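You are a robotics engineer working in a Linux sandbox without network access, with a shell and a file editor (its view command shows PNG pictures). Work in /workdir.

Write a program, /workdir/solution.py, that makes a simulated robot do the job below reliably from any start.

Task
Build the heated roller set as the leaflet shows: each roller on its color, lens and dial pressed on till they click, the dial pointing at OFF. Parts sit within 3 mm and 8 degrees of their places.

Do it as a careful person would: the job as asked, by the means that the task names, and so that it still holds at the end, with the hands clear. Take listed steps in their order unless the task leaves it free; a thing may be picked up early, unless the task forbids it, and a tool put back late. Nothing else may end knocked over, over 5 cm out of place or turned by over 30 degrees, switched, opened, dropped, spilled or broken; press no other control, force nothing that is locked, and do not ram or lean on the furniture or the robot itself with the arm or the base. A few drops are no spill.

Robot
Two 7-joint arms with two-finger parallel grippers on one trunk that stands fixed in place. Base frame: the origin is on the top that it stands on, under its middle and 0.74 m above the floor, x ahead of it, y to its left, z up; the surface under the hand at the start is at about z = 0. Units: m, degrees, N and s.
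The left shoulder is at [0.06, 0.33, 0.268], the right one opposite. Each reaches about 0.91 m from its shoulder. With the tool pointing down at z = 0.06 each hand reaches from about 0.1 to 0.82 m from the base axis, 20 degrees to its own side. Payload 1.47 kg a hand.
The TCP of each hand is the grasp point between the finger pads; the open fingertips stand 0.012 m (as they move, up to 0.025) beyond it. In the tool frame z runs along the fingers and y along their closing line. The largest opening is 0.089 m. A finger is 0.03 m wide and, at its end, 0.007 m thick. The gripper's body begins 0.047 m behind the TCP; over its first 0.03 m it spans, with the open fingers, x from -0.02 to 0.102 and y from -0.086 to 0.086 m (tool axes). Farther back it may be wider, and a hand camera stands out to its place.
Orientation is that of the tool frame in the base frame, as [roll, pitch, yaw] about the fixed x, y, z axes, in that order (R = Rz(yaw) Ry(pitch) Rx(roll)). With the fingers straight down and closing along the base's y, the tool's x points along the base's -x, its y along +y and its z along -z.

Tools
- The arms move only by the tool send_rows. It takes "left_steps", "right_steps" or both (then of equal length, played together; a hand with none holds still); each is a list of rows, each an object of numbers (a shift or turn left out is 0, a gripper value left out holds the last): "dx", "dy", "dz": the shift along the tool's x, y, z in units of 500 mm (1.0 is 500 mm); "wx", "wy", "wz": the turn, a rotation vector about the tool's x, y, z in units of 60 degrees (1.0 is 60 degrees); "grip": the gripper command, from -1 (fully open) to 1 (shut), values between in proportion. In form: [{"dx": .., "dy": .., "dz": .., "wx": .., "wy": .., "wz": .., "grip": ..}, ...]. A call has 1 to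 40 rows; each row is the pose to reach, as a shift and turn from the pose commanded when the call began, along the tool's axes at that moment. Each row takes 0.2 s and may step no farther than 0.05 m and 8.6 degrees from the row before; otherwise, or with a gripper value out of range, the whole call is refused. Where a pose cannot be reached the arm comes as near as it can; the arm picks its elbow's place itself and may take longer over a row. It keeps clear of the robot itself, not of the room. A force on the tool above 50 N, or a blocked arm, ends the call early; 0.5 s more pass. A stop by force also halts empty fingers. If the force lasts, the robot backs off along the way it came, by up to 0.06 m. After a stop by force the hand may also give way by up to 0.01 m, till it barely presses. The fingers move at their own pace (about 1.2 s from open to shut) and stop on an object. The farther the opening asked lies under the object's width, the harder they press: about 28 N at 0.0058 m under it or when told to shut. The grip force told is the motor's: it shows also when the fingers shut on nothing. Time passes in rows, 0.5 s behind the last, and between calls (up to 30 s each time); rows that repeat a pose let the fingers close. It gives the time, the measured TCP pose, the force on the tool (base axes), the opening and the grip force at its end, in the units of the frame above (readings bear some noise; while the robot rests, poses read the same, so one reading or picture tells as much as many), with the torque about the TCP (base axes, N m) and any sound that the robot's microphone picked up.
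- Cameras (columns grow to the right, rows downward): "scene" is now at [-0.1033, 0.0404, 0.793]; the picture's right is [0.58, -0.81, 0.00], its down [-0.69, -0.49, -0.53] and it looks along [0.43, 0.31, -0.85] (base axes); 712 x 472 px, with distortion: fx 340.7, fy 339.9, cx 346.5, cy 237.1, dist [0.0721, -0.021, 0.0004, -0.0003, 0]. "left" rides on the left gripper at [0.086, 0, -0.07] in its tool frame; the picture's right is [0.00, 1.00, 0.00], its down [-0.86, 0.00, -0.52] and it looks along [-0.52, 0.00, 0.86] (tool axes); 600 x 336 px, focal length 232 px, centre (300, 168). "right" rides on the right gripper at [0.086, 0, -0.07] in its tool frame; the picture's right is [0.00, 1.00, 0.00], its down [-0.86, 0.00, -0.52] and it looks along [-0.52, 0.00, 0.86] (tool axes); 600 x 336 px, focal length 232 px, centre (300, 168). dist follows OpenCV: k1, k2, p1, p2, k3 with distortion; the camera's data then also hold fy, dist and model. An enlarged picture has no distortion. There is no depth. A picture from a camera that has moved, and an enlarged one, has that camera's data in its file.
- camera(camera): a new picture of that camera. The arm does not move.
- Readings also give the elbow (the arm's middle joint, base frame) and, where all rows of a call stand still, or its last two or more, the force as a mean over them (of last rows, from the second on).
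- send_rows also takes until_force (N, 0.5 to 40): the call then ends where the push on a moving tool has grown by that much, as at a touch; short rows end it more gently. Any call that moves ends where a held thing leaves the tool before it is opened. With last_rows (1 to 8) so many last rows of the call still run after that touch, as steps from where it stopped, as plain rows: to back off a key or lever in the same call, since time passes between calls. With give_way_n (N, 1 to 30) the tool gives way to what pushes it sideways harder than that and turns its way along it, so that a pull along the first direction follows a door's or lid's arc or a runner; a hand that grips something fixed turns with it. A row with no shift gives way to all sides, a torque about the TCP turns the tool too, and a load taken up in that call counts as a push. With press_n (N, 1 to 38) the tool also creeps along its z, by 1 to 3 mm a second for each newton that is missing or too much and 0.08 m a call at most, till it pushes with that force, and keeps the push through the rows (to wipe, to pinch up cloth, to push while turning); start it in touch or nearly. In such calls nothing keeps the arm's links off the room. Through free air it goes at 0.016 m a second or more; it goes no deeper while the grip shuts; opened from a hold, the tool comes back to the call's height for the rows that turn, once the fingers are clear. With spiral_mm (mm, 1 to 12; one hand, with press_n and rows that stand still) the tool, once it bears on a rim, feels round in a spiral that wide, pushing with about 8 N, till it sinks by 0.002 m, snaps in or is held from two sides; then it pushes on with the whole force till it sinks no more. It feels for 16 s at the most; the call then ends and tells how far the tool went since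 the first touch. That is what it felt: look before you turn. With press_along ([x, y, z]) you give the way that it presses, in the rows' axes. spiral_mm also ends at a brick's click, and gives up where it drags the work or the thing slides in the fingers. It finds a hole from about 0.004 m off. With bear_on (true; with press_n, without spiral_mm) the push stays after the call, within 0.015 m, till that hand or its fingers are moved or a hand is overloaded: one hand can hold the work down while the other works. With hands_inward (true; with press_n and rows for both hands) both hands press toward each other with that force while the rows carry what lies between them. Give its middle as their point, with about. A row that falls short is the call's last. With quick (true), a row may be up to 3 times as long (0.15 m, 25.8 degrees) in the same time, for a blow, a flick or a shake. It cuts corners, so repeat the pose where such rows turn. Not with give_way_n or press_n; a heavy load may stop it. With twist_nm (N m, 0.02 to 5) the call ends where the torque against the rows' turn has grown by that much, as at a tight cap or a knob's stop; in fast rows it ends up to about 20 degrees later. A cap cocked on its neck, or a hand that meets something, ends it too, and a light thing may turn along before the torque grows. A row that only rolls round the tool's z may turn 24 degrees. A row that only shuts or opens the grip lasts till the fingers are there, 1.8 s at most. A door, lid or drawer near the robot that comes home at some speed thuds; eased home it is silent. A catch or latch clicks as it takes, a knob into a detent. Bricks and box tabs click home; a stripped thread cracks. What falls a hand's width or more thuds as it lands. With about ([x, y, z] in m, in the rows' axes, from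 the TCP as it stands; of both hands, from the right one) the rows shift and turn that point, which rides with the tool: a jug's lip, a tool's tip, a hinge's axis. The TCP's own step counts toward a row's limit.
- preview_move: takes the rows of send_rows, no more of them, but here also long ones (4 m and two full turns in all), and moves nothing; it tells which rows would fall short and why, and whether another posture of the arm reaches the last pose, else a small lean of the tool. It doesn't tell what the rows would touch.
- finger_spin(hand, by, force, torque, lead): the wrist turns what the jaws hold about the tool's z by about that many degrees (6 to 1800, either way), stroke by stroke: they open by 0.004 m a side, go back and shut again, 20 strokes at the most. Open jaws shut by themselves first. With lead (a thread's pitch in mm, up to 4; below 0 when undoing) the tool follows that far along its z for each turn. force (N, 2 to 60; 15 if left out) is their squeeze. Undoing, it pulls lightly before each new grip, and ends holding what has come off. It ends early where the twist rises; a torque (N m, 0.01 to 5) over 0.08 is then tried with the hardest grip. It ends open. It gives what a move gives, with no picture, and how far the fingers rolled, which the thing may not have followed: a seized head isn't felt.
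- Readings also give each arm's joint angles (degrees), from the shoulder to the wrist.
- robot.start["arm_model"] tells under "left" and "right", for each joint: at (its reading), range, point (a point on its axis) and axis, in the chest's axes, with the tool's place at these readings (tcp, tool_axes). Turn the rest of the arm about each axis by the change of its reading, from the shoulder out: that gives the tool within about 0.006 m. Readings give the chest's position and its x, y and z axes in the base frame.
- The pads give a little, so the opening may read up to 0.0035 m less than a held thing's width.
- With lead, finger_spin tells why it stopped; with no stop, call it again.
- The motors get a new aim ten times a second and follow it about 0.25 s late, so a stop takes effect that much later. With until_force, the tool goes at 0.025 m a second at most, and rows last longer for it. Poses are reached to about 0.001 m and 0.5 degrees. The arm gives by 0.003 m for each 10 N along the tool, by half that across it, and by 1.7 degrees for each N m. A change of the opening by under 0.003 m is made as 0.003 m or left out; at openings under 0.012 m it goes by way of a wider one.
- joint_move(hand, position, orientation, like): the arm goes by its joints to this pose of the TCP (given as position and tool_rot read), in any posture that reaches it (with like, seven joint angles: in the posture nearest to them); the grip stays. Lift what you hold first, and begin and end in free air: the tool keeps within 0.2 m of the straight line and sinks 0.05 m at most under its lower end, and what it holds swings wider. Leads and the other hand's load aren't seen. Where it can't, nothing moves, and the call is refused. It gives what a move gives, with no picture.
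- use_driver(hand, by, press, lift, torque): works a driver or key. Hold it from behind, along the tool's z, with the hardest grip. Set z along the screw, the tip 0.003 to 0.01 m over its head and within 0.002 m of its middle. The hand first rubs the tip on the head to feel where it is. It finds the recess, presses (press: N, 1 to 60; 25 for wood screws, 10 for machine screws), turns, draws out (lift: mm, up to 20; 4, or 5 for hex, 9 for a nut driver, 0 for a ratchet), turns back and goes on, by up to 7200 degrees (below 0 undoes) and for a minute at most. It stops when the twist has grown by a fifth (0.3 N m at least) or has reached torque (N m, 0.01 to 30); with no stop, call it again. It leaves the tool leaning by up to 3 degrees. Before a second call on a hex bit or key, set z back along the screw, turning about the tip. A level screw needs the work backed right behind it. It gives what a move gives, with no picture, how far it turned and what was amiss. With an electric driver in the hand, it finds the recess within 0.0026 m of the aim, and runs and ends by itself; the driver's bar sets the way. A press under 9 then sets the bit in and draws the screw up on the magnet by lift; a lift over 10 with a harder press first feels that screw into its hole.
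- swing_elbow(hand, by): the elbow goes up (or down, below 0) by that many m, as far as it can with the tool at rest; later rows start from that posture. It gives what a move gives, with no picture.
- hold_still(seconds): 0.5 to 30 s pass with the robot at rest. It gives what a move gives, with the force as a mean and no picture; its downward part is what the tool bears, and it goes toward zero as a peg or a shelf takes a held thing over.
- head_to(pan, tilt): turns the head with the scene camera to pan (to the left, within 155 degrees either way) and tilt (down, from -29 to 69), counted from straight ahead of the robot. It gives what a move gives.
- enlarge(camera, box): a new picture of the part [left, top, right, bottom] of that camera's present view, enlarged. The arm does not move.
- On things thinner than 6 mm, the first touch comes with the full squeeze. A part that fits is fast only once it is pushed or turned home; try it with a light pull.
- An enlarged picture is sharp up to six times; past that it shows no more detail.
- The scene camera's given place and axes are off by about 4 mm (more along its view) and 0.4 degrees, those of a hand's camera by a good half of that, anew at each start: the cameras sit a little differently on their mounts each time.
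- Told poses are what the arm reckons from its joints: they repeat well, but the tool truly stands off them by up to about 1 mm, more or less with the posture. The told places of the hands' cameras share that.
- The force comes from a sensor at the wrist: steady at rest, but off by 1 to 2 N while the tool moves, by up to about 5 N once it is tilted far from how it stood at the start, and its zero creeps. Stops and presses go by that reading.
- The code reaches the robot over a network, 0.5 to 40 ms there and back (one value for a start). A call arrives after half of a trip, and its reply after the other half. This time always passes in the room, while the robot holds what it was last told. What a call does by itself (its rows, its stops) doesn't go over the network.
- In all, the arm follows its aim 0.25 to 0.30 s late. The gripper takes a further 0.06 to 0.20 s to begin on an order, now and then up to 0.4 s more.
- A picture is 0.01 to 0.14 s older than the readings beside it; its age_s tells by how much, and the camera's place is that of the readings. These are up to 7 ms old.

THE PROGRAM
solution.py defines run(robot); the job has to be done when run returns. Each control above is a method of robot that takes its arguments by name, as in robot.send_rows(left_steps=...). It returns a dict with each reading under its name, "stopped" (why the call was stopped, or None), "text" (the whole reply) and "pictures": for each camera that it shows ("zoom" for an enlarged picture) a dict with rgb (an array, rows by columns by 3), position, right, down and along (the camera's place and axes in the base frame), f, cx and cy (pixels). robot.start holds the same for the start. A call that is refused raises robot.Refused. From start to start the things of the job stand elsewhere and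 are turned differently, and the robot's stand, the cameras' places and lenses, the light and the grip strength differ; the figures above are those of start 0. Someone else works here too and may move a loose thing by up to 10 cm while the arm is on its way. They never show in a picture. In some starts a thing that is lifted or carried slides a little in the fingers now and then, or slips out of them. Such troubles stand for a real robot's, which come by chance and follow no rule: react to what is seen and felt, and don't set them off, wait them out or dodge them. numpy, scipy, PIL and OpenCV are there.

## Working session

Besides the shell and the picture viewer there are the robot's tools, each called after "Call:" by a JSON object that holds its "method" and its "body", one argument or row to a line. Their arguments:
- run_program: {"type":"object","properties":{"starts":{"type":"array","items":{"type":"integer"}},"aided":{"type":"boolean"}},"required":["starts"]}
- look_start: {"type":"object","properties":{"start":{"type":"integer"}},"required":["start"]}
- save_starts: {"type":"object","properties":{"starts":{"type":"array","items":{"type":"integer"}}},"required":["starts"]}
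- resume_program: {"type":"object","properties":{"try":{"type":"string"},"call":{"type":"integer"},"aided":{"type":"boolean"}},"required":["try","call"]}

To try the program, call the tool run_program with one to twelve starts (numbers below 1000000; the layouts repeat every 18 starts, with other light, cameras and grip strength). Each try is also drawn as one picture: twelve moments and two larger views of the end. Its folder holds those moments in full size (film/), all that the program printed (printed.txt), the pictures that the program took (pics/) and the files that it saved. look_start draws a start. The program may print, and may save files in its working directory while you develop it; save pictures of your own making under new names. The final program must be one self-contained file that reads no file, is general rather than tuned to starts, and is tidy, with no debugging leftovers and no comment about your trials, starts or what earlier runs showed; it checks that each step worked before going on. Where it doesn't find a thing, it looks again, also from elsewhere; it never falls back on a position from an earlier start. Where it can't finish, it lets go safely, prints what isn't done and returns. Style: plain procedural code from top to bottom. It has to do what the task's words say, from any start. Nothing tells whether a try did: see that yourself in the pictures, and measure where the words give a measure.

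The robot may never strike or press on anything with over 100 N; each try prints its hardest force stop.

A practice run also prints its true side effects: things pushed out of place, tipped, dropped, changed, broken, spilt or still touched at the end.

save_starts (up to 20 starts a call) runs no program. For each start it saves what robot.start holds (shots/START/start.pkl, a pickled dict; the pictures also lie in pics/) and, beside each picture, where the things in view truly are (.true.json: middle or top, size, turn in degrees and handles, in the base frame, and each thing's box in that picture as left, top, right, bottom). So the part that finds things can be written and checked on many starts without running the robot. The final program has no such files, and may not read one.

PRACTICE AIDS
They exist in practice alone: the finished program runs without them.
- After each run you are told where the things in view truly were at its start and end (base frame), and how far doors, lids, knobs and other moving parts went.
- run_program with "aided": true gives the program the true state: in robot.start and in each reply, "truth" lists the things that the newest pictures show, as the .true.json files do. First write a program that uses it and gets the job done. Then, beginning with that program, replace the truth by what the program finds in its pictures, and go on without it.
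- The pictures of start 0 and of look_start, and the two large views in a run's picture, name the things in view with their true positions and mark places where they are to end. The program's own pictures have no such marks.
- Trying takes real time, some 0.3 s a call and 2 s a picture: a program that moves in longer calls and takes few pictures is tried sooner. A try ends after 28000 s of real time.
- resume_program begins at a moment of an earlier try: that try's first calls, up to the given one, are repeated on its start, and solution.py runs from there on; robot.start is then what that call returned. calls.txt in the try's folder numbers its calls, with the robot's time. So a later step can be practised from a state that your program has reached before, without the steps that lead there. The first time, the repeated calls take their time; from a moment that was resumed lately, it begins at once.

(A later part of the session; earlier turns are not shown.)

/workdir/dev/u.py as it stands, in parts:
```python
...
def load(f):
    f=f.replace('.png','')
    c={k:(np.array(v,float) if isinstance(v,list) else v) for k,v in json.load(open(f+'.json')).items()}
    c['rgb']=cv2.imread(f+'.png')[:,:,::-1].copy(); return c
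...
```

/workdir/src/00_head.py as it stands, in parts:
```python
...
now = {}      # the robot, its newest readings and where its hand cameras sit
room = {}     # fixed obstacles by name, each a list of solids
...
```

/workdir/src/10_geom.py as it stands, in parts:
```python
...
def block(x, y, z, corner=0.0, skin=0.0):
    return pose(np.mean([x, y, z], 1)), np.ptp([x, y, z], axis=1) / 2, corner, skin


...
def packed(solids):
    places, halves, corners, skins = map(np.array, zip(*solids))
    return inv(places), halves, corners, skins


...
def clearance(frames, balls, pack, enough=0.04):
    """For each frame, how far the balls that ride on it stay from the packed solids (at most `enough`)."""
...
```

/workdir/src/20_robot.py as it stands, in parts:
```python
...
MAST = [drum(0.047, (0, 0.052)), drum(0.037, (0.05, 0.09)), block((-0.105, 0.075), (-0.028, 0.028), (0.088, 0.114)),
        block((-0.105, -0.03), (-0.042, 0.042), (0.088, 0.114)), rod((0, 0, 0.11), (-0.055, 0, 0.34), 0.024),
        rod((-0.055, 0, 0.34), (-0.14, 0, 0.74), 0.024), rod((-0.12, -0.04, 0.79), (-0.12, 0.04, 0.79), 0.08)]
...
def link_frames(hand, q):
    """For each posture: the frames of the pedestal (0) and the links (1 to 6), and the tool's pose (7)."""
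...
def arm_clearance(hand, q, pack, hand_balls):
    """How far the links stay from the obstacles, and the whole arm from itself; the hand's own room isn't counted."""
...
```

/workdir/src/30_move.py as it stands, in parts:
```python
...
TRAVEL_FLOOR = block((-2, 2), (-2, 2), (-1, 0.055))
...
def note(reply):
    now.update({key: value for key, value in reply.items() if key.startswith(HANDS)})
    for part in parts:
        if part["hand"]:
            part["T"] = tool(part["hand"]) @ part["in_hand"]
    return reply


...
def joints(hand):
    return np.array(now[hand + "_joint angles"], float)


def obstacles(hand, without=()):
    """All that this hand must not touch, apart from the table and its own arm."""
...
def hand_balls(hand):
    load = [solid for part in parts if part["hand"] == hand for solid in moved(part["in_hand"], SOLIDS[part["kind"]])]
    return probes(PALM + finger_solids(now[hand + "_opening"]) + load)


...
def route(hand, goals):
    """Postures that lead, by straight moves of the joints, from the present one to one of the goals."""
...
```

Call:
{"method": "run_program", "body": {
  "starts": [0,1,4,8,9,12,13,14,15,16,17,11]
}}

```text
start 0: the program ran to its end; ended at 18 s after 22 calls; force stops 0; side effects: none; picture: runs/013_start0/film.png
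truly, at the start (base frame, m): roller heater middle [0.383, 0.262, 0.05], turned -90.0 degrees; roller deck middle [0.139, 0.467, 0.017], turned -176.0 degrees; large roller middle [0.381, -0.015, 0.031], turned -90.0 degrees; large roller middle [0.565, 0.073, 0.031], turned -96.0 degrees; medium roller middle [0.309, -0.015, 0.031], turned -90.0 degrees; small roller middle [0.453, 0.109, 0.031], turned -90.0 degrees; small roller middle [0.309, 0.047, 0.031], turned -90.0 degrees; small roller middle [0.381, 0.109, 0.031], turned -90.0 degrees; small roller middle [0.266, 0.205, 0.031], turned -64.0 degrees; medium roller middle [0.329, 0.108, 0.031], turned 94.0 degrees; large roller middle [0.475, 0.051, 0.031], turned -87.0 degrees; large roller middle [0.42, 0.036, 0.031], turned -89.0 degrees; pin tub middle [0.21, 0.246, 0.018], turned 66.0 degrees; roller cover middle [0.407, 0.513, 0.05], turned -92.0 degrees; heat dial middle [0.247, 0.092, 0.009], turned 108.0 degrees; lamp lens middle [0.215, -0.006, 0.007], turned 56.0 degrees
truly, at the end (base frame, m): roller heater middle [0.383, 0.262, 0.05], turned -90.0 degrees; roller deck middle [0.139, 0.467, 0.017], turned -176.0 degrees; large roller middle [0.381, -0.015, 0.031], turned -90.0 degrees; large roller middle [0.565, 0.073, 0.031], turned -96.0 degrees; medium roller middle [0.309, -0.015, 0.031], turned -90.0 degrees; small roller middle [0.453, 0.109, 0.031], turned -90.0 degrees; small roller middle [0.309, 0.047, 0.031], turned -90.0 degrees; small roller middle [0.381, 0.109, 0.031], turned -90.0 degrees; small roller middle [0.266, 0.205, 0.031], turned -64.0 degrees; medium roller middle [0.329, 0.108, 0.031], turned 94.0 degrees; large roller middle [0.475, 0.051, 0.031], turned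 -87.0 degrees; large roller middle [0.42, 0.036, 0.031], turned -89.0 degrees; pin tub middle [0.21, 0.246, 0.018], turned 66.0 degrees; roller cover middle [0.407, 0.513, 0.05], turned -92.0 degrees; heat dial middle [0.247, 0.092, 0.009], turned 108.0 degrees; lamp lens middle [0.215, -0.006, 0.007], turned 56.0 degrees
look [0.33 0.36 0.  ] 100 53 [ -5.1 -33.4  19.4 126.4 -11.2  93.6 110.6]
look [0.33 0.17 0.  ] 80 40 [ 15.1 -19.1  30.4 113.6  -9.8  96.1 123. ]
look [ 0.33 -0.03  0.  ] 80 59 [ 69.5  19.7  -6.4  70.6 -11.9 108.3 141.3]
look [0.2 0.3 0. ] 15 86 [  6.3 -55.5  -1.1 139.4  -1.8  93.1  20.4]

start 1: the program ran to its end; ended at 20 s after 22 calls; force stops 0; side effects: none; picture: runs/013_start1/film.png
truly, at the start (base frame, m): roller heater middle [0.294, 0.325, 0.05], turned -87.0 degrees; roller deck middle [0.055, 0.512, 0.013], turned -164.0 degrees; large roller middle [0.307, 0.017, 0.031], turned -91.0 degrees; large roller middle [0.528, 0.119, 0.031], turned -71.0 degrees; medium roller middle [0.259, 0.035, 0.031], turned -90.0 degrees; small roller middle [0.518, 0.192, 0.031], turned -163.0 degrees; small roller middle [0.378, 0.163, 0.031], turned 77.0 degrees; small roller middle [0.331, 0.159, 0.031], turned -90.0 degrees; small roller middle [0.161, 0.269, 0.031], turned -168.0 degrees; medium roller middle [0.259, 0.159, 0.031], turned -90.0 degrees; large roller middle [0.472, 0.117, 0.031], turned -88.0 degrees; large roller middle [0.354, 0.099, 0.031], turned -57.0 degrees; pin tub middle [0.039, 0.183, 0.018], turned 51.0 degrees; roller cover middle [0.369, 0.581, 0.05], turned -92.0 degrees; heat dial middle [0.117, 0.183, 0.009], turned -115.0 degrees; lamp lens middle [0.149, 0.003, 0.007], turned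 96.0 degrees
truly, at the end (base frame, m): roller heater middle [0.294, 0.325, 0.05], turned -87.0 degrees; roller deck middle [0.055, 0.512, 0.013], turned -164.0 degrees; large roller middle [0.307, 0.017, 0.031], turned -91.0 degrees; large roller middle [0.528, 0.119, 0.031], turned -71.0 degrees; medium roller middle [0.259, 0.035, 0.031], turned -90.0 degrees; small roller middle [0.518, 0.192, 0.031], turned -163.0 degrees; small roller middle [0.378, 0.163, 0.031], turned 77.0 degrees; small roller middle [0.331, 0.159, 0.031], turned -90.0 degrees; small roller middle [0.161, 0.269, 0.031], turned -168.0 degrees; medium roller middle [0.259, 0.159, 0.031], turned -90.0 degrees; large roller middle [0.472, 0.117, 0.031], turned -88.0 degrees; large roller middle [0.354, 0.099, 0.031], turned -57.0 degrees; pin tub middle [0.039, 0.183, 0.018], turned 51.0 degrees; roller cover middle [0.369, 0.581, 0.05], turned -92.0 degrees; heat dial middle [0.117, 0.183, 0.009], turned -115.0 degrees; lamp lens middle [0.149, 0.003, 0.007], turned 96.0 degrees
look [0.33 0.36 0.  ] 100 48 [  9.9 -31.2   8.7 126.  -15.9  95.6 116.9]
look [0.33 0.17 0.  ] 80 36 [ 37.5 -16.4  12.1 113.3 -14.6  97.5 128.6]
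look [ 0.33 -0.03  0.  ] 80 48 [ 70.   19.6  -7.1  70.8 -11.9 108.2 141.3]
look [0.2 0.3 0. ] 15 86 [  6.3 -55.4  -0.9 139.4  -1.9  93.   20.7]

start 4: the program ran to its end; ended at 20 s after 23 calls; force stops 0; side effects: none; picture: runs/013_start4/film.png
truly, at the start (base frame, m): roller heater middle [0.354, 0.27, 0.05], turned -91.0 degrees; large roller middle [0.411, -0.01, 0.031], turned -115.0 degrees; large roller middle [0.505, -0.002, 0.031], turned -16.0 degrees; medium roller middle [0.309, -0.016, 0.031], turned -90.0 degrees; small roller middle [0.479, 0.127, 0.031], turned 116.0 degrees; small roller middle [0.256, 0.113, 0.031], turned 27.0 degrees; small roller middle [0.381, 0.109, 0.031], turned -90.0 degrees; small roller middle [0.205, 0.196, 0.031], turned -119.0 degrees; medium roller middle [0.309, 0.109, 0.031], turned -90.0 degrees; large roller middle [0.511, 0.067, 0.031], turned 174.0 degrees; large roller middle [0.451, 0.07, 0.031], turned -82.0 degrees; roller cover middle [0.391, 0.524, 0.05], turned -82.0 degrees; heat dial middle [0.104, 0.142, 0.009], turned -77.0 degrees; lamp lens middle [0.131, -0.032, 0.007], turned 72.0 degrees; face plate middle [0.405, -0.127, 0.011], turned -90.0 degrees; air baffle middle [0.27, -0.115, 0.013], turned -90.0 degrees
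truly, at the end (base frame, m): roller heater middle [0.354, 0.27, 0.05], turned -91.0 degrees; roller deck middle [0.15, 0.535, 0.017], turned -72.0 degrees; large roller middle [0.411, -0.01, 0.031], turned -115.0 degrees; large roller middle [0.505, -0.002, 0.031], turned -16.0 degrees; medium roller middle [0.309, -0.016, 0.031], turned -90.0 degrees; small roller middle [0.479, 0.127, 0.031], turned 116.0 degrees; small roller middle [0.256, 0.113, 0.031], turned 27.0 degrees; small roller middle [0.381, 0.109, 0.031], turned -90.0 degrees; small roller middle [0.205, 0.196, 0.031], turned -119.0 degrees; medium roller middle [0.309, 0.109, 0.031], turned -90.0 degrees; large roller middle [0.511, 0.067, 0.031], turned 174.0 degrees; large roller middle [0.451, 0.07, 0.031], turned -82.0 degrees; pin tub middle [0.189, 0.38, 0.018], turned -176.0 degrees; roller cover middle [0.391, 0.524, 0.05], turned -82.0 degrees; heat dial middle [0.104, 0.142, 0.009], turned -77.0 degrees; lamp lens middle [0.131, -0.032, 0.007], turned 72.0 degrees
look [0.33 0.36 0.  ] 100 48 [ -5.2 -33.3  19.4 126.4 -11.2  93.7 110.5]
look [0.33 0.17 0.  ] 80 40 [ 15.5 -19.4  29.8 113.9  -9.8  95.8 123.1]
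look [ 0.33 -0.03  0.  ] 80 58 [ 69.5  19.1  -6.2  71.6 -12.2 107.7 141.2]
look [0.2 0.3 0. ] 15 86 [  6.3 -55.3  -1.  139.3  -1.8  93.   20.8]

start 8: the program crashed; ended at 3 s after 8 calls; force stops 0; side effects: none; picture: runs/013_start8/film.png
truly, at the start (base frame, m): roller heater middle [0.296, 0.135, 0.05], turned -87.0 degrees; roller deck middle [0.22, 0.383, 0.02], turned -90.0 degrees; large roller middle [0.306, -0.18, 0.031], turned -95.0 degrees; large roller middle [0.5, -0.159, 0.031], turned -105.0 degrees; medium roller middle [0.187, -0.092, 0.031], turned 123.0 degrees; small roller middle [0.427, 0.112, 0.031], turned -136.0 degrees; small roller middle [0.277, -0.107, 0.031], turned 128.0 degrees; small roller middle [0.331, -0.041, 0.031], turned -90.0 degrees; small roller middle [0.219, -0.039, 0.031], turned 67.0 degrees; medium roller middle [0.118, 0.097, 0.031], turned -21.0 degrees; large roller middle [0.431, -0.103, 0.031], turned 150.0 degrees; large roller middle [0.363, -0.107, 0.031], turned -101.0 degrees; pin tub middle [0.063, 0.182, 0.018], turned 14.0 degrees; roller cover middle [0.367, 0.383, 0.05], turned -90.0 degrees; heat dial middle [0.127, -0.104, 0.009], turned 156.0 degrees; lamp lens middle [0.242, -0.205, 0.007], turned -100.0 degrees
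truly, at the end (base frame, m): roller heater middle [0.296, 0.135, 0.05], turned -87.0 degrees; roller deck middle [0.22, 0.383, 0.02], turned -90.0 degrees; large roller middle [0.306, -0.18, 0.031], turned -95.0 degrees; large roller middle [0.5, -0.159, 0.031], turned -105.0 degrees; medium roller middle [0.187, -0.092, 0.031], turned 123.0 degrees; small roller middle [0.427, 0.112, 0.031], turned -136.0 degrees; small roller middle [0.277, -0.107, 0.031], turned 128.0 degrees; small roller middle [0.331, -0.041, 0.031], turned -90.0 degrees; small roller middle [0.219, -0.039, 0.031], turned 67.0 degrees; medium roller middle [0.118, 0.097, 0.031], turned -21.0 degrees; large roller middle [0.431, -0.103, 0.031], turned 150.0 degrees; large roller middle [0.363, -0.107, 0.031], turned -101.0 degrees; pin tub middle [0.063, 0.182, 0.018], turned 14.0 degrees; roller cover middle [0.367, 0.383, 0.05], turned -90.0 degrees; heat dial middle [0.127, -0.104, 0.009], turned 156.0 degrees; lamp lens middle [0.242, -0.205, 0.007], turned -100.0 degrees
Traceback (most recent call last):
  File "solution.py", line 459, in run
    travel('right',np.array([-10,-40,0,125,0,85,-60.]))
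    ~~~~~~^^^^^^^^^^^^^^^^^^^^^^^^^^^^^^^^^^^^^^^^^^^^^
  File "solution.py", line 389, in travel
    path = route(hand, goals)
  File "solution.py", line 382, in route
    raise Trouble(f"the {hand} arm found no free way")
<run_path>.Trouble: the right arm found no free way

start 9: the program ran to its end; ended at 17 s after 21 calls; force stops 0; side effects: none; picture: runs/013_start9/film.png
truly, at the start (base frame, m): roller heater middle [0.265, 0.275, 0.05], turned -90.0 degrees; large roller middle [0.376, -0.029, 0.031], turned 154.0 degrees; large roller middle [0.387, 0.051, 0.031], turned -6.0 degrees; medium roller middle [0.321, -0.01, 0.031], turned -92.0 degrees; small roller middle [0.35, 0.126, 0.031], turned -21.0 degrees; small roller middle [0.196, 0.028, 0.031], turned -167.0 degrees; small roller middle [0.281, 0.109, 0.031], turned -90.0 degrees; small roller middle [0.073, 0.199, 0.031], turned 169.0 degrees; medium roller middle [0.209, 0.129, 0.031], turned -2.0 degrees; large roller middle [0.481, 0.035, 0.031], turned -163.0 degrees; large roller middle [0.307, 0.047, 0.031], turned -92.0 degrees; pin tub middle [0.412, 0.107, 0.018], turned 96.0 degrees; roller cover middle [0.309, 0.526, 0.05], turned -83.0 degrees; heat dial middle [0.058, 0.061, 0.009], turned -175.0 degrees; lamp lens middle [0.121, 0.098, 0.007], turned -33.0 degrees; face plate middle [0.305, -0.127, 0.011], turned -90.0 degrees
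truly, at the end (base frame, m): roller heater middle [0.265, 0.275, 0.05], turned -90.0 degrees; roller deck middle [0.086, 0.542, 0.017], turned -83.0 degrees; large roller middle [0.376, -0.029, 0.031], turned 154.0 degrees; large roller middle [0.387, 0.051, 0.031], turned -6.0 degrees; medium roller middle [0.321, -0.01, 0.031], turned -92.0 degrees; small roller middle [0.35, 0.126, 0.031], turned -21.0 degrees; small roller middle [0.196, 0.028, 0.031], turned -167.0 degrees; small roller middle [0.281, 0.109, 0.031], turned -90.0 degrees; small roller middle [0.073, 0.199, 0.031], turned 169.0 degrees; medium roller middle [0.209, 0.129, 0.031], turned -2.0 degrees; large roller middle [0.481, 0.035, 0.031], turned -163.0 degrees; large roller middle [0.307, 0.047, 0.031], turned -92.0 degrees; pin tub middle [0.412, 0.107, 0.018], turned 96.0 degrees; roller cover middle [0.309, 0.526, 0.05], turned -83.0 degrees; heat dial middle [0.058, 0.061, 0.009], turned -175.0 degrees; lamp lens middle [0.121, 0.098, 0.007], turned -33.0 degrees
look [0.33 0.36 0.  ] 100 46 [-16.8 -36.3  27.2 126.6  -6.8  92.7 104.9]
look [0.33 0.17 0.  ] 80 42 [ -1.6 -24.   42.7 114.   -4.7  94.9 117.1]
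look [ 0.33 -0.03  0.  ] 80 69 [ 48.7  20.7  21.8  70.3 -19.7 110.1 147.1]
look [0.2 0.3 0. ] 15 90 [  6.3 -55.5  -1.  139.4  -1.9  93.1  20.7]

start 12: the program ran to its end; ended at 20 s after 22 calls; force stops 0; side effects: none; picture: runs/013_start12/film.png
truly, at the start (base frame, m): roller heater middle [0.314, 0.283, 0.05], turned -92.0 degrees; roller deck middle [0.008, 0.507, 0.013], turned -132.0 degrees; large roller middle [0.244, -0.019, 0.031], turned -92.0 degrees; large roller middle [0.484, 0.055, 0.031], turned -84.0 degrees; medium roller middle [0.053, 0.089, 0.031], turned -28.0 degrees; small roller middle [0.397, 0.09, 0.031], turned -161.0 degrees; small roller middle [0.196, 0.058, 0.031], turned 64.0 degrees; small roller middle [0.281, 0.109, 0.031], turned -90.0 degrees; small roller middle [0.137, 0.109, 0.031], turned -90.0 degrees; medium roller middle [0.209, 0.109, 0.031], turned -90.0 degrees; large roller middle [0.415, -0.007, 0.031], turned -131.0 degrees; large roller middle [0.323, 0.041, 0.031], turned -71.0 degrees; pin tub middle [0.036, 0.222, 0.018], turned 1.0 degrees; roller cover middle [0.317, 0.532, 0.05], turned -90.0 degrees; heat dial middle [0.077, 0.015, 0.009], turned -119.0 degrees; lamp lens middle [0.079, -0.067, 0.007], turned 64.0 degrees
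truly, at the end (base frame, m): roller heater middle [0.314, 0.283, 0.05], turned -92.0 degrees; roller deck middle [0.008, 0.507, 0.013], turned -132.0 degrees; large roller middle [0.244, -0.019, 0.031], turned -92.0 degrees; large roller middle [0.484, 0.055, 0.031], turned -84.0 degrees; medium roller middle [0.053, 0.089, 0.031], turned -28.0 degrees; small roller middle [0.397, 0.09, 0.031], turned -161.0 degrees; small roller middle [0.196, 0.058, 0.031], turned 64.0 degrees; small roller middle [0.281, 0.109, 0.031], turned -90.0 degrees; small roller middle [0.137, 0.109, 0.031], turned -90.0 degrees; medium roller middle [0.209, 0.109, 0.031], turned -90.0 degrees; large roller middle [0.415, -0.007, 0.031], turned -131.0 degrees; large roller middle [0.323, 0.041, 0.031], turned -71.0 degrees; pin tub middle [0.036, 0.222, 0.018], turned 1.0 degrees; roller cover middle [0.317, 0.532, 0.05], turned -90.0 degrees; heat dial middle [0.077, 0.015, 0.009], turned -119.0 degrees; lamp lens middle [0.079, -0.067, 0.007], turned 64.0 degrees
look [0.33 0.36 0.  ] 100 46 [ -5.2 -33.6  19.4 126.5 -11.1  93.5 110.5]
look [0.33 0.17 0.  ] 80 40 [ 15.3 -19.4  30.  113.8  -9.8  96.  122.8]
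look [ 0.33 -0.03  0.  ] 80 58 [ 69.4  19.3  -6.3  71.2 -12.2 108.  141.2]
look [0.2 0.3 0. ] 15 86 [  6.2 -55.4  -0.8 139.3  -1.9  93.1  20.5]

start 13: the program ran to its end; ended at 21 s after 22 calls; force stops 0; side effects: none; picture: runs/013_start13/film.png
truly, at the start (base frame, m): roller heater middle [0.321, 0.293, 0.05], turned 2.0 degrees; large roller middle [0.359, -0.022, 0.031], turned -78.0 degrees; large roller middle [0.454, 0.014, 0.031], turned -92.0 degrees; medium roller middle [0.29, -0.007, 0.031], turned -49.0 degrees; small roller middle [0.335, 0.162, 0.031], turned -27.0 degrees; small roller middle [0.309, 0.046, 0.031], turned -90.0 degrees; small roller middle [0.435, 0.083, 0.031], turned -103.0 degrees; small roller middle [0.156, 0.203, 0.031], turned 29.0 degrees; medium roller middle [0.309, 0.109, 0.031], turned -90.0 degrees; large roller middle [0.529, -0.016, 0.031], turned 138.0 degrees; large roller middle [0.359, 0.054, 0.031], turned -157.0 degrees; roller cover middle [0.405, 0.52, 0.05], turned -87.0 degrees; heat dial middle [0.211, 0.095, 0.009], turned -47.0 degrees; lamp lens middle [0.128, 0.078, 0.007], turned -127.0 degrees; roller set leaflet middle [0.586, 0.3, 0.133], turned -90.0 degrees; face plate middle [0.405, -0.127, 0.011], turned -90.0 degrees
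truly, at the end (base frame, m): roller heater middle [0.321, 0.293, 0.05], turned 2.0 degrees; roller deck middle [0.27, 0.532, 0.02], turned -90.0 degrees; large roller middle [0.359, -0.022, 0.031], turned -78.0 degrees; large roller middle [0.454, 0.014, 0.031], turned -92.0 degrees; medium roller middle [0.29, -0.007, 0.031], turned -49.0 degrees; small roller middle [0.335, 0.162, 0.031], turned -27.0 degrees; small roller middle [0.309, 0.046, 0.031], turned -90.0 degrees; small roller middle [0.435, 0.083, 0.031], turned -103.0 degrees; small roller middle [0.156, 0.203, 0.031], turned 29.0 degrees; medium roller middle [0.309, 0.109, 0.031], turned -90.0 degrees; large roller middle [0.529, -0.016, 0.031], turned 138.0 degrees; large roller middle [0.359, 0.054, 0.031], turned -157.0 degrees; pin tub middle [0.145, 0.497, 0.018], turned 61.0 degrees; roller cover middle [0.405, 0.52, 0.05], turned -87.0 degrees; heat dial middle [0.211, 0.095, 0.009], turned -47.0 degrees; lamp lens middle [0.128, 0.078, 0.007], turned -127.0 degrees
look [0.33 0.36 0.  ] 90 60 [-18.4 -42.7  28.1 130.5  -4.6  89.8  93. ]
look [0.33 0.17 0.  ] 80 47 [ -1.9 -24.1  42.6 114.   -4.4  95.1 116.5]
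look [ 0.33 -0.03  0.  ] 80 69 [ 48.6  20.6  22.1  70.4 -20.  110.3 147.2]
look [0.2 0.3 0. ] 15 90 [  6.1 -55.3  -1.  139.2  -1.8  93.2  20.3]

start 14: the program crashed; ended at 2 s after 8 calls; force stops 0; side effects: none; picture: runs/013_start14/film.png
truly, at the start (base frame, m): roller heater middle [0.349, 0.132, 0.05], turned -94.0 degrees; roller deck middle [0.259, 0.383, 0.02], turned 84.0 degrees; large roller middle [0.381, -0.165, 0.031], turned -90.0 degrees; large roller middle [0.542, -0.167, 0.031], turned 112.0 degrees; medium roller middle [0.309, -0.165, 0.031], turned -90.0 degrees; small roller middle [0.453, -0.041, 0.031], turned -90.0 degrees; small roller middle [0.309, -0.103, 0.031], turned -90.0 degrees; small roller middle [0.381, -0.041, 0.031], turned -90.0 degrees; small roller middle [0.083, -0.051, 0.031], turned 56.0 degrees; medium roller middle [0.196, 0.018, 0.031], turned -40.0 degrees; large roller middle [0.511, -0.01, 0.031], turned -79.0 degrees; large roller middle [0.477, -0.131, 0.031], turned -85.0 degrees; pin tub middle [0.146, 0.15, 0.018], turned -49.0 degrees; roller cover middle [0.417, 0.383, 0.05], turned -90.0 degrees; heat dial middle [0.171, -0.069, 0.009], turned 100.0 degrees; lamp lens middle [0.187, -0.193, 0.007], turned 86.0 degrees
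truly, at the end (base frame, m): roller heater middle [0.349, 0.132, 0.05], turned -94.0 degrees; roller deck middle [0.259, 0.383, 0.02], turned 84.0 degrees; large roller middle [0.381, -0.165, 0.031], turned -90.0 degrees; large roller middle [0.542, -0.167, 0.031], turned 112.0 degrees; medium roller middle [0.309, -0.165, 0.031], turned -90.0 degrees; small roller middle [0.453, -0.041, 0.031], turned -90.0 degrees; small roller middle [0.309, -0.103, 0.031], turned -90.0 degrees; small roller middle [0.381, -0.041, 0.031], turned -90.0 degrees; small roller middle [0.083, -0.051, 0.031], turned 56.0 degrees; medium roller middle [0.196, 0.018, 0.031], turned -40.0 degrees; large roller middle [0.511, -0.01, 0.031], turned -79.0 degrees; large roller middle [0.477, -0.131, 0.031], turned -85.0 degrees; pin tub middle [0.146, 0.15, 0.018], turned -49.0 degrees; roller cover middle [0.417, 0.383, 0.05], turned -90.0 degrees; heat dial middle [0.171, -0.069, 0.009], turned 100.0 degrees; lamp lens middle [0.187, -0.193, 0.007], turned 86.0 degrees
Traceback (most recent call last):
  File "solution.py", line 459, in run
    travel('right',np.array([-10,-40,0,125,0,85,-60.]))
    ~~~~~~^^^^^^^^^^^^^^^^^^^^^^^^^^^^^^^^^^^^^^^^^^^^^
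  File "solution.py", line 389, in travel
    path = route(hand, goals)
  File "solution.py", line 382, in route
    raise Trouble(f"the {hand} arm found no free way")
<run_path>.Trouble: the right arm found no free way

start 15: the program ran to its end; ended at 23 s after 22 calls; force stops 0; side effects: none; picture: runs/013_start15/film.png
truly, at the start (base frame, m): roller heater middle [0.365, 0.274, 0.05], turned -90.0 degrees; roller deck middle [0.119, 0.484, 0.017], turned -25.0 degrees; large roller middle [0.381, -0.016, 0.031], turned -90.0 degrees; large roller middle [0.48, -0.022, 0.031], turned -172.0 degrees; medium roller middle [0.309, -0.016, 0.031], turned -90.0 degrees; small roller middle [0.461, 0.093, 0.031], turned 30.0 degrees; small roller middle [0.239, 0.035, 0.031], turned 59.0 degrees; small roller middle [0.242, 0.218, 0.031], turned -99.0 degrees; small roller middle [0.163, 0.201, 0.031], turned 87.0 degrees; medium roller middle [0.231, 0.087, 0.031], turned 153.0 degrees; large roller middle [0.5, 0.044, 0.031], turned -10.0 degrees; large roller middle [0.331, 0.074, 0.031], turned -89.0 degrees; pin tub middle [0.136, 0.149, 0.018], turned -48.0 degrees; roller cover middle [0.452, 0.53, 0.05], turned -93.0 degrees; heat dial middle [0.154, 0.09, 0.009], turned -127.0 degrees; lamp lens middle [0.148, -0.008, 0.007], turned 45.0 degrees
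truly, at the end (base frame, m): roller heater middle [0.365, 0.274, 0.05], turned -90.0 degrees; roller deck middle [0.119, 0.484, 0.017], turned -25.0 degrees; large roller middle [0.381, -0.016, 0.031], turned -90.0 degrees; large roller middle [0.48, -0.022, 0.031], turned -172.0 degrees; medium roller middle [0.309, -0.016, 0.031], turned -90.0 degrees; small roller middle [0.461, 0.093, 0.031], turned 30.0 degrees; small roller middle [0.239, 0.035, 0.031], turned 59.0 degrees; small roller middle [0.242, 0.218, 0.031], turned -99.0 degrees; small roller middle [0.163, 0.201, 0.031], turned 87.0 degrees; medium roller middle [0.231, 0.087, 0.031], turned 153.0 degrees; large roller middle [0.5, 0.044, 0.031], turned -10.0 degrees; large roller middle [0.331, 0.074, 0.031], turned -89.0 degrees; pin tub middle [0.136, 0.149, 0.018], turned -48.0 degrees; roller cover middle [0.452, 0.53, 0.05], turned -93.0 degrees; heat dial middle [0.154, 0.09, 0.009], turned -127.0 degrees; lamp lens middle [0.148, -0.008, 0.007], turned 45.0 degrees
look [0.33 0.36 0.  ] 80 149 [ 10.4 -41.7   9.9 133.8 -16.2  90.6  98. ]
look [0.33 0.17 0.  ] 80 39 [ 37.3 -16.6  12.2 113.5 -14.7  97.5 128.7]
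look [ 0.33 -0.03  0.  ] 80 48 [ 69.8  19.5  -6.7  70.9 -11.9 108.1 141.3]
look [0.2 0.3 0. ] 15 86 [  6.3 -55.3  -0.8 139.3  -2.   93.1  20.6]

start 16: the program ran to its end; ended at 20 s after 22 calls; force stops 0; side effects: none; picture: runs/013_start16/film.png
truly, at the start (base frame, m): roller heater middle [0.358, 0.286, 0.05], turned -91.0 degrees; roller deck middle [0.219, 0.532, 0.017], turned 151.0 degrees; large roller middle [0.331, -0.005, 0.031], turned 100.0 degrees; large roller middle [0.408, -0.015, 0.031], turned -99.0 degrees; medium roller middle [0.267, -0.028, 0.031], turned -82.0 degrees; small roller middle [0.492, 0.218, 0.031], turned 17.0 degrees; small roller middle [0.203, 0.121, 0.031], turned -178.0 degrees; small roller middle [0.394, 0.119, 0.031], turned 61.0 degrees; small roller middle [0.08, 0.185, 0.031], turned -70.0 degrees; medium roller middle [0.302, 0.089, 0.031], turned 147.0 degrees; large roller middle [0.434, 0.069, 0.031], turned -88.0 degrees; large roller middle [0.381, 0.047, 0.031], turned -90.0 degrees; roller cover middle [0.417, 0.533, 0.05], turned -90.0 degrees; heat dial middle [0.135, 0.145, 0.009], turned -61.0 degrees; lamp lens middle [0.219, -0.15, 0.007], turned -156.0 degrees; roller set leaflet middle [0.635, 0.199, 0.133], turned -88.0 degrees
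truly, at the end (base frame, m): roller heater middle [0.358, 0.286, 0.05], turned -91.0 degrees; roller deck middle [0.219, 0.532, 0.017], turned 151.0 degrees; large roller middle [0.331, -0.005, 0.031], turned 100.0 degrees; large roller middle [0.408, -0.015, 0.031], turned -99.0 degrees; medium roller middle [0.267, -0.028, 0.031], turned -82.0 degrees; small roller middle [0.492, 0.218, 0.031], turned 17.0 degrees; small roller middle [0.203, 0.121, 0.031], turned -178.0 degrees; small roller middle [0.394, 0.119, 0.031], turned 61.0 degrees; small roller middle [0.08, 0.185, 0.031], turned -70.0 degrees; medium roller middle [0.302, 0.089, 0.031], turned 147.0 degrees; large roller middle [0.434, 0.069, 0.031], turned -88.0 degrees; large roller middle [0.381, 0.047, 0.031], turned -90.0 degrees; pin tub middle [0.2, 0.337, 0.018], turned 150.0 degrees; roller cover middle [0.417, 0.533, 0.05], turned -90.0 degrees; heat dial middle [0.135, 0.145, 0.009], turned -61.0 degrees; lamp lens middle [0.219, -0.15, 0.007], turned -156.0 degrees
look [0.33 0.36 0.  ] 100 50 [ 10.3 -31.4   8.6 126.2 -16.3  95.4 117.1]
look [0.33 0.17 0.  ] 80 36 [ 37.4 -16.9  11.9 113.7 -14.5  97.2 128.4]
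look [ 0.33 -0.03  0.  ] 80 48 [ 70.2  19.8  -7.5  70.6 -11.5 108.3 141. ]
look [0.2 0.3 0. ] 15 86 [  6.2 -55.2  -1.  139.3  -1.9  93.   20.6]

start 17: the program ran to its end; ended at 19 s after 22 calls; force stops 0; side effects: none; picture: runs/013_start17/film.png
truly, at the start (base frame, m): roller heater middle [0.365, 0.274, 0.05], turned -90.0 degrees; roller deck middle [0.192, 0.497, 0.018], turned -19.0 degrees; large roller middle [0.353, -0.02, 0.031], turned -83.0 degrees; large roller middle [0.552, 0.09, 0.031], turned -107.0 degrees; medium roller middle [0.287, -0.045, 0.031], turned 130.0 degrees; small roller middle [0.362, 0.105, 0.031], turned -15.0 degrees; small roller middle [0.309, 0.046, 0.031], turned -90.0 degrees; small roller middle [0.478, 0.112, 0.031], turned 169.0 degrees; small roller middle [0.212, 0.104, 0.031], turned -82.0 degrees; medium roller middle [0.309, 0.109, 0.031], turned -90.0 degrees; large roller middle [0.494, 0.056, 0.031], turned -87.0 degrees; large roller middle [0.404, 0.051, 0.031], turned -78.0 degrees; pin tub middle [0.208, 0.233, 0.018], turned 122.0 degrees; roller cover middle [0.421, 0.531, 0.05], turned -87.0 degrees; heat dial middle [0.06, 0.151, 0.009], turned 35.0 degrees; lamp lens middle [0.082, 0.038, 0.007], turned 56.0 degrees
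truly, at the end (base frame, m): roller heater middle [0.365, 0.274, 0.05], turned -90.0 degrees; roller deck middle [0.192, 0.497, 0.018], turned -19.0 degrees; large roller middle [0.353, -0.02, 0.031], turned -83.0 degrees; large roller middle [0.552, 0.09, 0.031], turned -107.0 degrees; medium roller middle [0.287, -0.045, 0.031], turned 130.0 degrees; small roller middle [0.362, 0.105, 0.031], turned -15.0 degrees; small roller middle [0.309, 0.046, 0.031], turned -90.0 degrees; small roller middle [0.478, 0.112, 0.031], turned 169.0 degrees; small roller middle [0.212, 0.104, 0.031], turned -82.0 degrees; medium roller middle [0.309, 0.109, 0.031], turned -90.0 degrees; large roller middle [0.494, 0.056, 0.031], turned -87.0 degrees; large roller middle [0.404, 0.051, 0.031], turned -78.0 degrees; pin tub middle [0.208, 0.233, 0.018], turned 122.0 degrees; roller cover middle [0.421, 0.531, 0.05], turned -87.0 degrees; heat dial middle [0.06, 0.151, 0.009], turned 35.0 degrees; lamp lens middle [0.082, 0.038, 0.007], turned 56.0 degrees
look [0.33 0.36 0.  ] 100 45 [  9.7 -31.4   8.9 126.  -15.9  95.5 117. ]
look [0.33 0.17 0.  ] 80 36 [ 37.4 -16.7  12.  113.6 -14.5  97.3 128.5]
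look [ 0.33 -0.03  0.  ] 80 48 [ 70.2  19.7  -7.1  70.7 -12.  108.1 141.4]
look [0.2 0.3 0. ] 15 86 [  6.4 -55.4  -1.1 139.3  -2.   93.1  20.5]

start 11: the program ran to its end; ended at 22 s after 22 calls; force stops 0; side effects: none; picture: runs/013_start11/film.png
truly, at the start (base frame, m): roller heater middle [0.36, 0.181, 0.05], turned -86.0 degrees; roller deck middle [0.27, 0.433, 0.02], turned -90.0 degrees; large roller middle [0.407, -0.122, 0.031], turned -88.0 degrees; large roller middle [0.641, -0.038, 0.031], turned 110.0 degrees; medium roller middle [0.309, -0.115, 0.031], turned -90.0 degrees; small roller middle [0.526, 0.045, 0.031], turned -68.0 degrees; small roller middle [0.309, -0.053, 0.031], turned -90.0 degrees; small roller middle [0.429, -0.009, 0.031], turned -133.0 degrees; small roller middle [0.092, 0.056, 0.031], turned 41.0 degrees; medium roller middle [0.309, 0.009, 0.031], turned -90.0 degrees; large roller middle [0.473, -0.065, 0.031], turned -96.0 degrees; large roller middle [0.356, -0.055, 0.031], turned -83.0 degrees; pin tub middle [0.135, 0.137, 0.018], turned -177.0 degrees; roller cover middle [0.417, 0.433, 0.05], turned -90.0 degrees; heat dial middle [0.174, -0.067, 0.009], turned 160.0 degrees; lamp lens middle [0.239, -0.142, 0.007], turned 43.0 degrees
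truly, at the end (base frame, m): roller heater middle [0.36, 0.181, 0.05], turned -86.0 degrees; roller deck middle [0.27, 0.433, 0.02], turned -90.0 degrees; large roller middle [0.407, -0.122, 0.031], turned -88.0 degrees; large roller middle [0.641, -0.038, 0.031], turned 110.0 degrees; medium roller middle [0.309, -0.115, 0.031], turned -90.0 degrees; small roller middle [0.526, 0.045, 0.031], turned -68.0 degrees; small roller middle [0.309, -0.053, 0.031], turned -90.0 degrees; small roller middle [0.429, -0.009, 0.031], turned -133.0 degrees; small roller middle [0.092, 0.056, 0.031], turned 41.0 degrees; medium roller middle [0.309, 0.009, 0.031], turned -90.0 degrees; large roller middle [0.473, -0.065, 0.031], turned -96.0 degrees; large roller middle [0.356, -0.055, 0.031], turned -83.0 degrees; pin tub middle [0.135, 0.137, 0.018], turned -177.0 degrees; roller cover middle [0.417, 0.433, 0.05], turned -90.0 degrees; heat dial middle [0.174, -0.067, 0.009], turned 160.0 degrees; lamp lens middle [0.239, -0.142, 0.007], turned 43.0 degrees
look [0.33 0.36 0.  ] 80 151 [-18.6 -49.   27.5 134.5  -2.5  87.2  81. ]
look [0.33 0.17 0.  ] 80 53 [-12.9 -29.5  49.6 114.2   0.4  94.5 111. ]
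look [ 0.33 -0.03  0.  ] 80 78 [ 48.8  20.8  21.8  70.1 -19.8 110.2 147. ]
look [0.2 0.3 0. ] 15 90 [  6.2 -55.3  -1.  139.2  -1.9  93.2  20.5]
```

```bash
cd /workdir; python3 - <<'EOF'
import pickle,numpy as np,cv2
for s in range(18):
    st=pickle.load(open(f'shots/{s}/start.pkl','rb')); print(s,st['left_position'],st['right_position'],st['right_joint angles'])
ims=[]
for s in (0,1,12,13):
    L=pickle.load(open(f'runs/013_start{s}/log.pkl','rb'))
    v=[c['rgb'] for t,h,S,c in L if t=='survey']; ims.append(np.hstack([v[0],v[1],v[3]]))
cv2.imwrite('pics/a.png',np.vstack(ims)[:,:,::-1])
EOF
```

```text
0 [0.4336, 0.4025, 0.3533] [0.3904, 0.0305, 0.3544] [43.3, 2.3, 4.3, 93.5, -0.2, 84.2, -132.4]
1 [0.386, 0.413, 0.328] [0.4628, 0.008, 0.3613] [35.3, 10.2, 5.5, 82.6, -1.2, 87.2, -139.2]
2 [0.4017, 0.2297, 0.3306] [0.442, -0.1373, 0.2855] [54.4, -10.8, -25.5, 117.9, -4.9, 72.0, -149.1]
3 [0.3907, 0.248, 0.2748] [0.3819, -0.0862, 0.3221] [45.4, -14.7, -7.2, 116.7, -1.9, 78.0, -141.2]
4 [0.3876, 0.5103, 0.3435] [0.4589, 0.062, 0.2757] [41.0, 16.2, 4.1, 88.6, -1.2, 75.1, -134.7]
5 [0.3983, 0.4025, 0.3276] [0.4627, 0.0043, 0.3343] [30.6, 9.1, 10.2, 88.5, -1.6, 82.5, -139.2]
6 [0.4639, 0.4675, 0.2891] [0.4614, -0.0403, 0.2657] [27.9, 3.6, 8.2, 106.5, -0.5, 69.9, -143.7]
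7 [0.4109, 0.3053, 0.3641] [0.4607, -0.0454, 0.3566] [27.1, 2.9, 8.6, 92.5, -0.4, 84.7, -144.2]
8 [0.4192, 0.1971, 0.2829] [0.4323, -0.1648, 0.293] [85.8, -24.8, -52.0, 120.0, -19.9, 76.6, -138.7]
9 [0.3202, 0.4382, 0.3642] [0.3909, 0.031, 0.2937] [42.2, 2.1, 5.4, 103.7, -0.2, 74.2, -132.3]
10 [0.4622, 0.4416, 0.2879] [0.3877, -0.0562, 0.306] [35.7, -10.2, 3.8, 115.0, 0.7, 75.2, -140.7]
11 [0.4093, 0.2166, 0.2866] [0.367, -0.1366, 0.3532] [59.2, -24.2, -21.0, 118.1, -8.5, 84.6, -139.4]
12 [0.3739, 0.4725, 0.3326] [0.386, 0.064, 0.3296] [45.9, 6.5, 4.8, 92.5, -0.5, 81.0, -129.3]
13 [0.4383, 0.4676, 0.276] [0.4608, 0.0418, 0.255] [37.0, 14.0, 6.7, 95.0, -1.7, 71.1, -136.0]
14 [0.3489, 0.1783, 0.3404] [0.436, -0.1552, 0.2873] [83.2, -20.9, -50.6, 119.7, -16.3, 74.5, -141.0]
15 [0.356, 0.2963, 0.332] [0.5031, -0.0264, 0.3028] [8.2, 13.1, 30.1, 90.3, -6.7, 78.4, -141.0]
16 [0.427, 0.4258, 0.3014] [0.3895, 0.0448, 0.3572] [44.3, 4.4, 4.7, 90.5, -0.4, 85.1, -131.0]
17 [0.4089, 0.4934, 0.3102] [0.4618, -0.0222, 0.2999] [29.0, 5.4, 8.9, 98.7, -0.8, 76.1, -142.0]
```

View /workdir/pics/a.png

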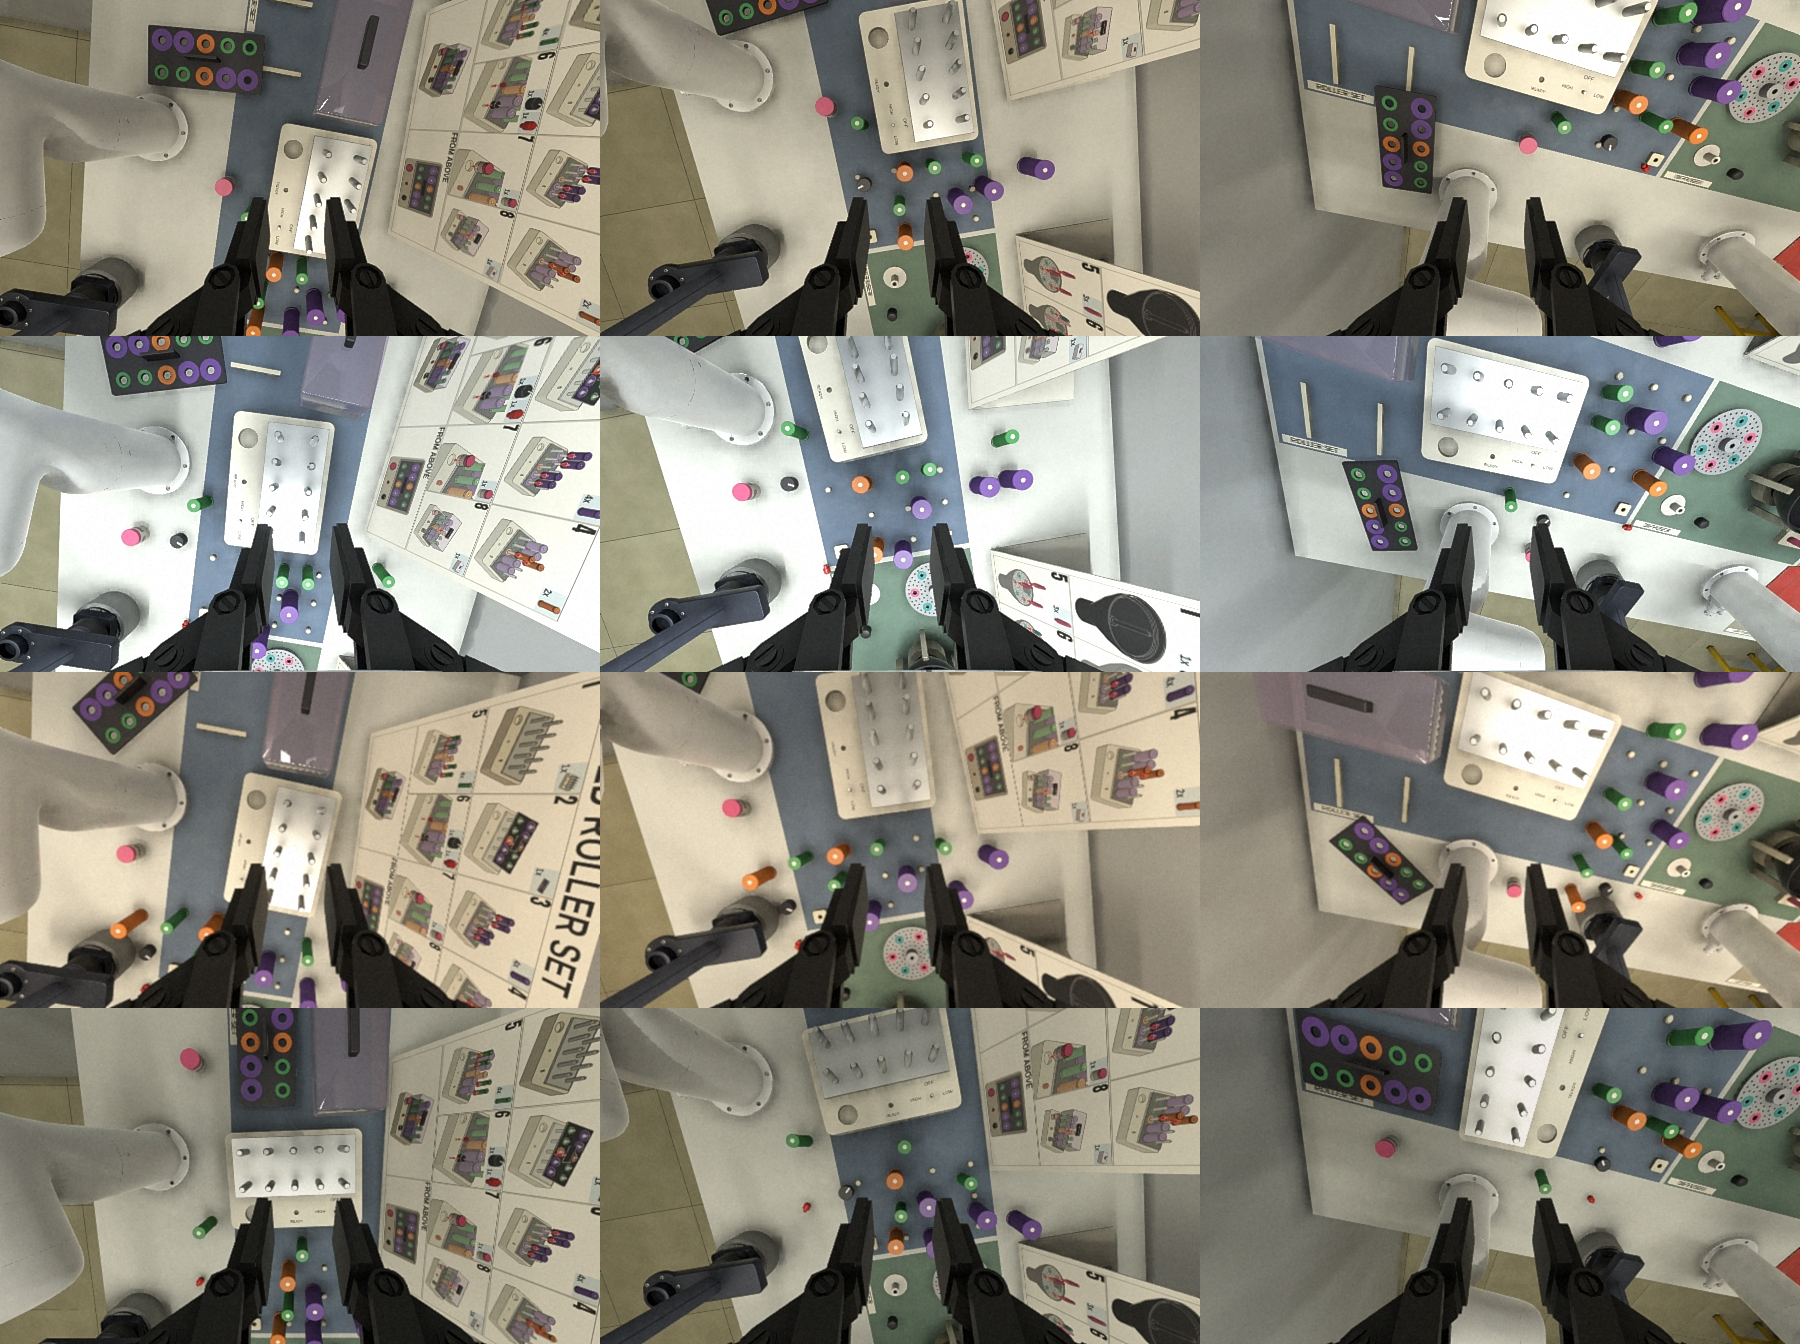

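```bash
cd /workdir; cat > dev/t14.py <<'EOF'
import time,glob,pickle,re
for f in sorted(glob.glob('src/[0123]*.py'))+['dev/e_common.py']: exec(open(f).read())
np.set_printoptions(precision=3,suppress=True,linewidth=170)
for s in (8,14):
    st=pickle.load(open(f'shots/{s}/start.pkl','rb')); note(st); now['left_opening']=now['right_opening']=0.031
    room['mast']=MAST; room['wall']=[block((-2,2),(0.51,2),(-1,2))]; room['low']=[block((0.15,1),(-1,1),(0,0.2)),block((0.5,1),(-1,1),(0,0.27))]
    a=joints('right'); b=np.array([-10,-40,0,125,0,85,-60.]); q=a+np.linspace(0,1,12)[:,None]*(b-a)
    pack,balls=packed(obstacles('right')+[TRAVEL_FLOOR]),hand_balls('right')
    print(arm_clearance('right',q,pack,balls),clearance(link_frames('right',q)[7],balls,pack)); print(link_frames('right',q)[7][:,:3,3])
    t=time.time()
    try: print(route('right',b[None]))
    except Trouble as e: print(e)
    print(time.time()-t)
EOF
python3 dev/t14.py
```

```text
[0.011 0.011 0.012 0.013 0.015 0.019 0.024 0.03  0.032 0.032 0.032 0.032] [0.04 0.04 0.04 0.04 0.04 0.04 0.04 0.04 0.04 0.04 0.04 0.04]
[[ 0.432 -0.165  0.293]
 [ 0.434 -0.191  0.306]
 [ 0.433 -0.217  0.319]
 [ 0.43  -0.242  0.333]
 [ 0.425 -0.266  0.345]
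 [ 0.418 -0.288  0.358]
 [ 0.41  -0.308  0.369]
 [ 0.4   -0.327  0.379]
 [ 0.39  -0.344  0.388]
 [ 0.379 -0.358  0.395]
 [ 0.369 -0.371  0.4  ]
 [ 0.359 -0.383  0.403]]
the right arm found no free way
5.837076663970947
[0.011 0.011 0.012 0.014 0.016 0.02  0.025 0.031 0.032 0.032 0.032 0.032] [0.04 0.04 0.04 0.04 0.04 0.04 0.04 0.04 0.04 0.04 0.04 0.04]
[[ 0.436 -0.155  0.287]
 [ 0.438 -0.182  0.3  ]
 [ 0.437 -0.208  0.313]
 [ 0.435 -0.234  0.326]
 [ 0.43  -0.258  0.339]
 [ 0.423 -0.281  0.352]
 [ 0.415 -0.303  0.364]
 [ 0.405 -0.323  0.375]
 [ 0.394 -0.341  0.384]
 [ 0.382 -0.357  0.393]
 [ 0.371 -0.371  0.399]
 [ 0.359 -0.383  0.403]]
the right arm found no free way
6.279980182647705
```

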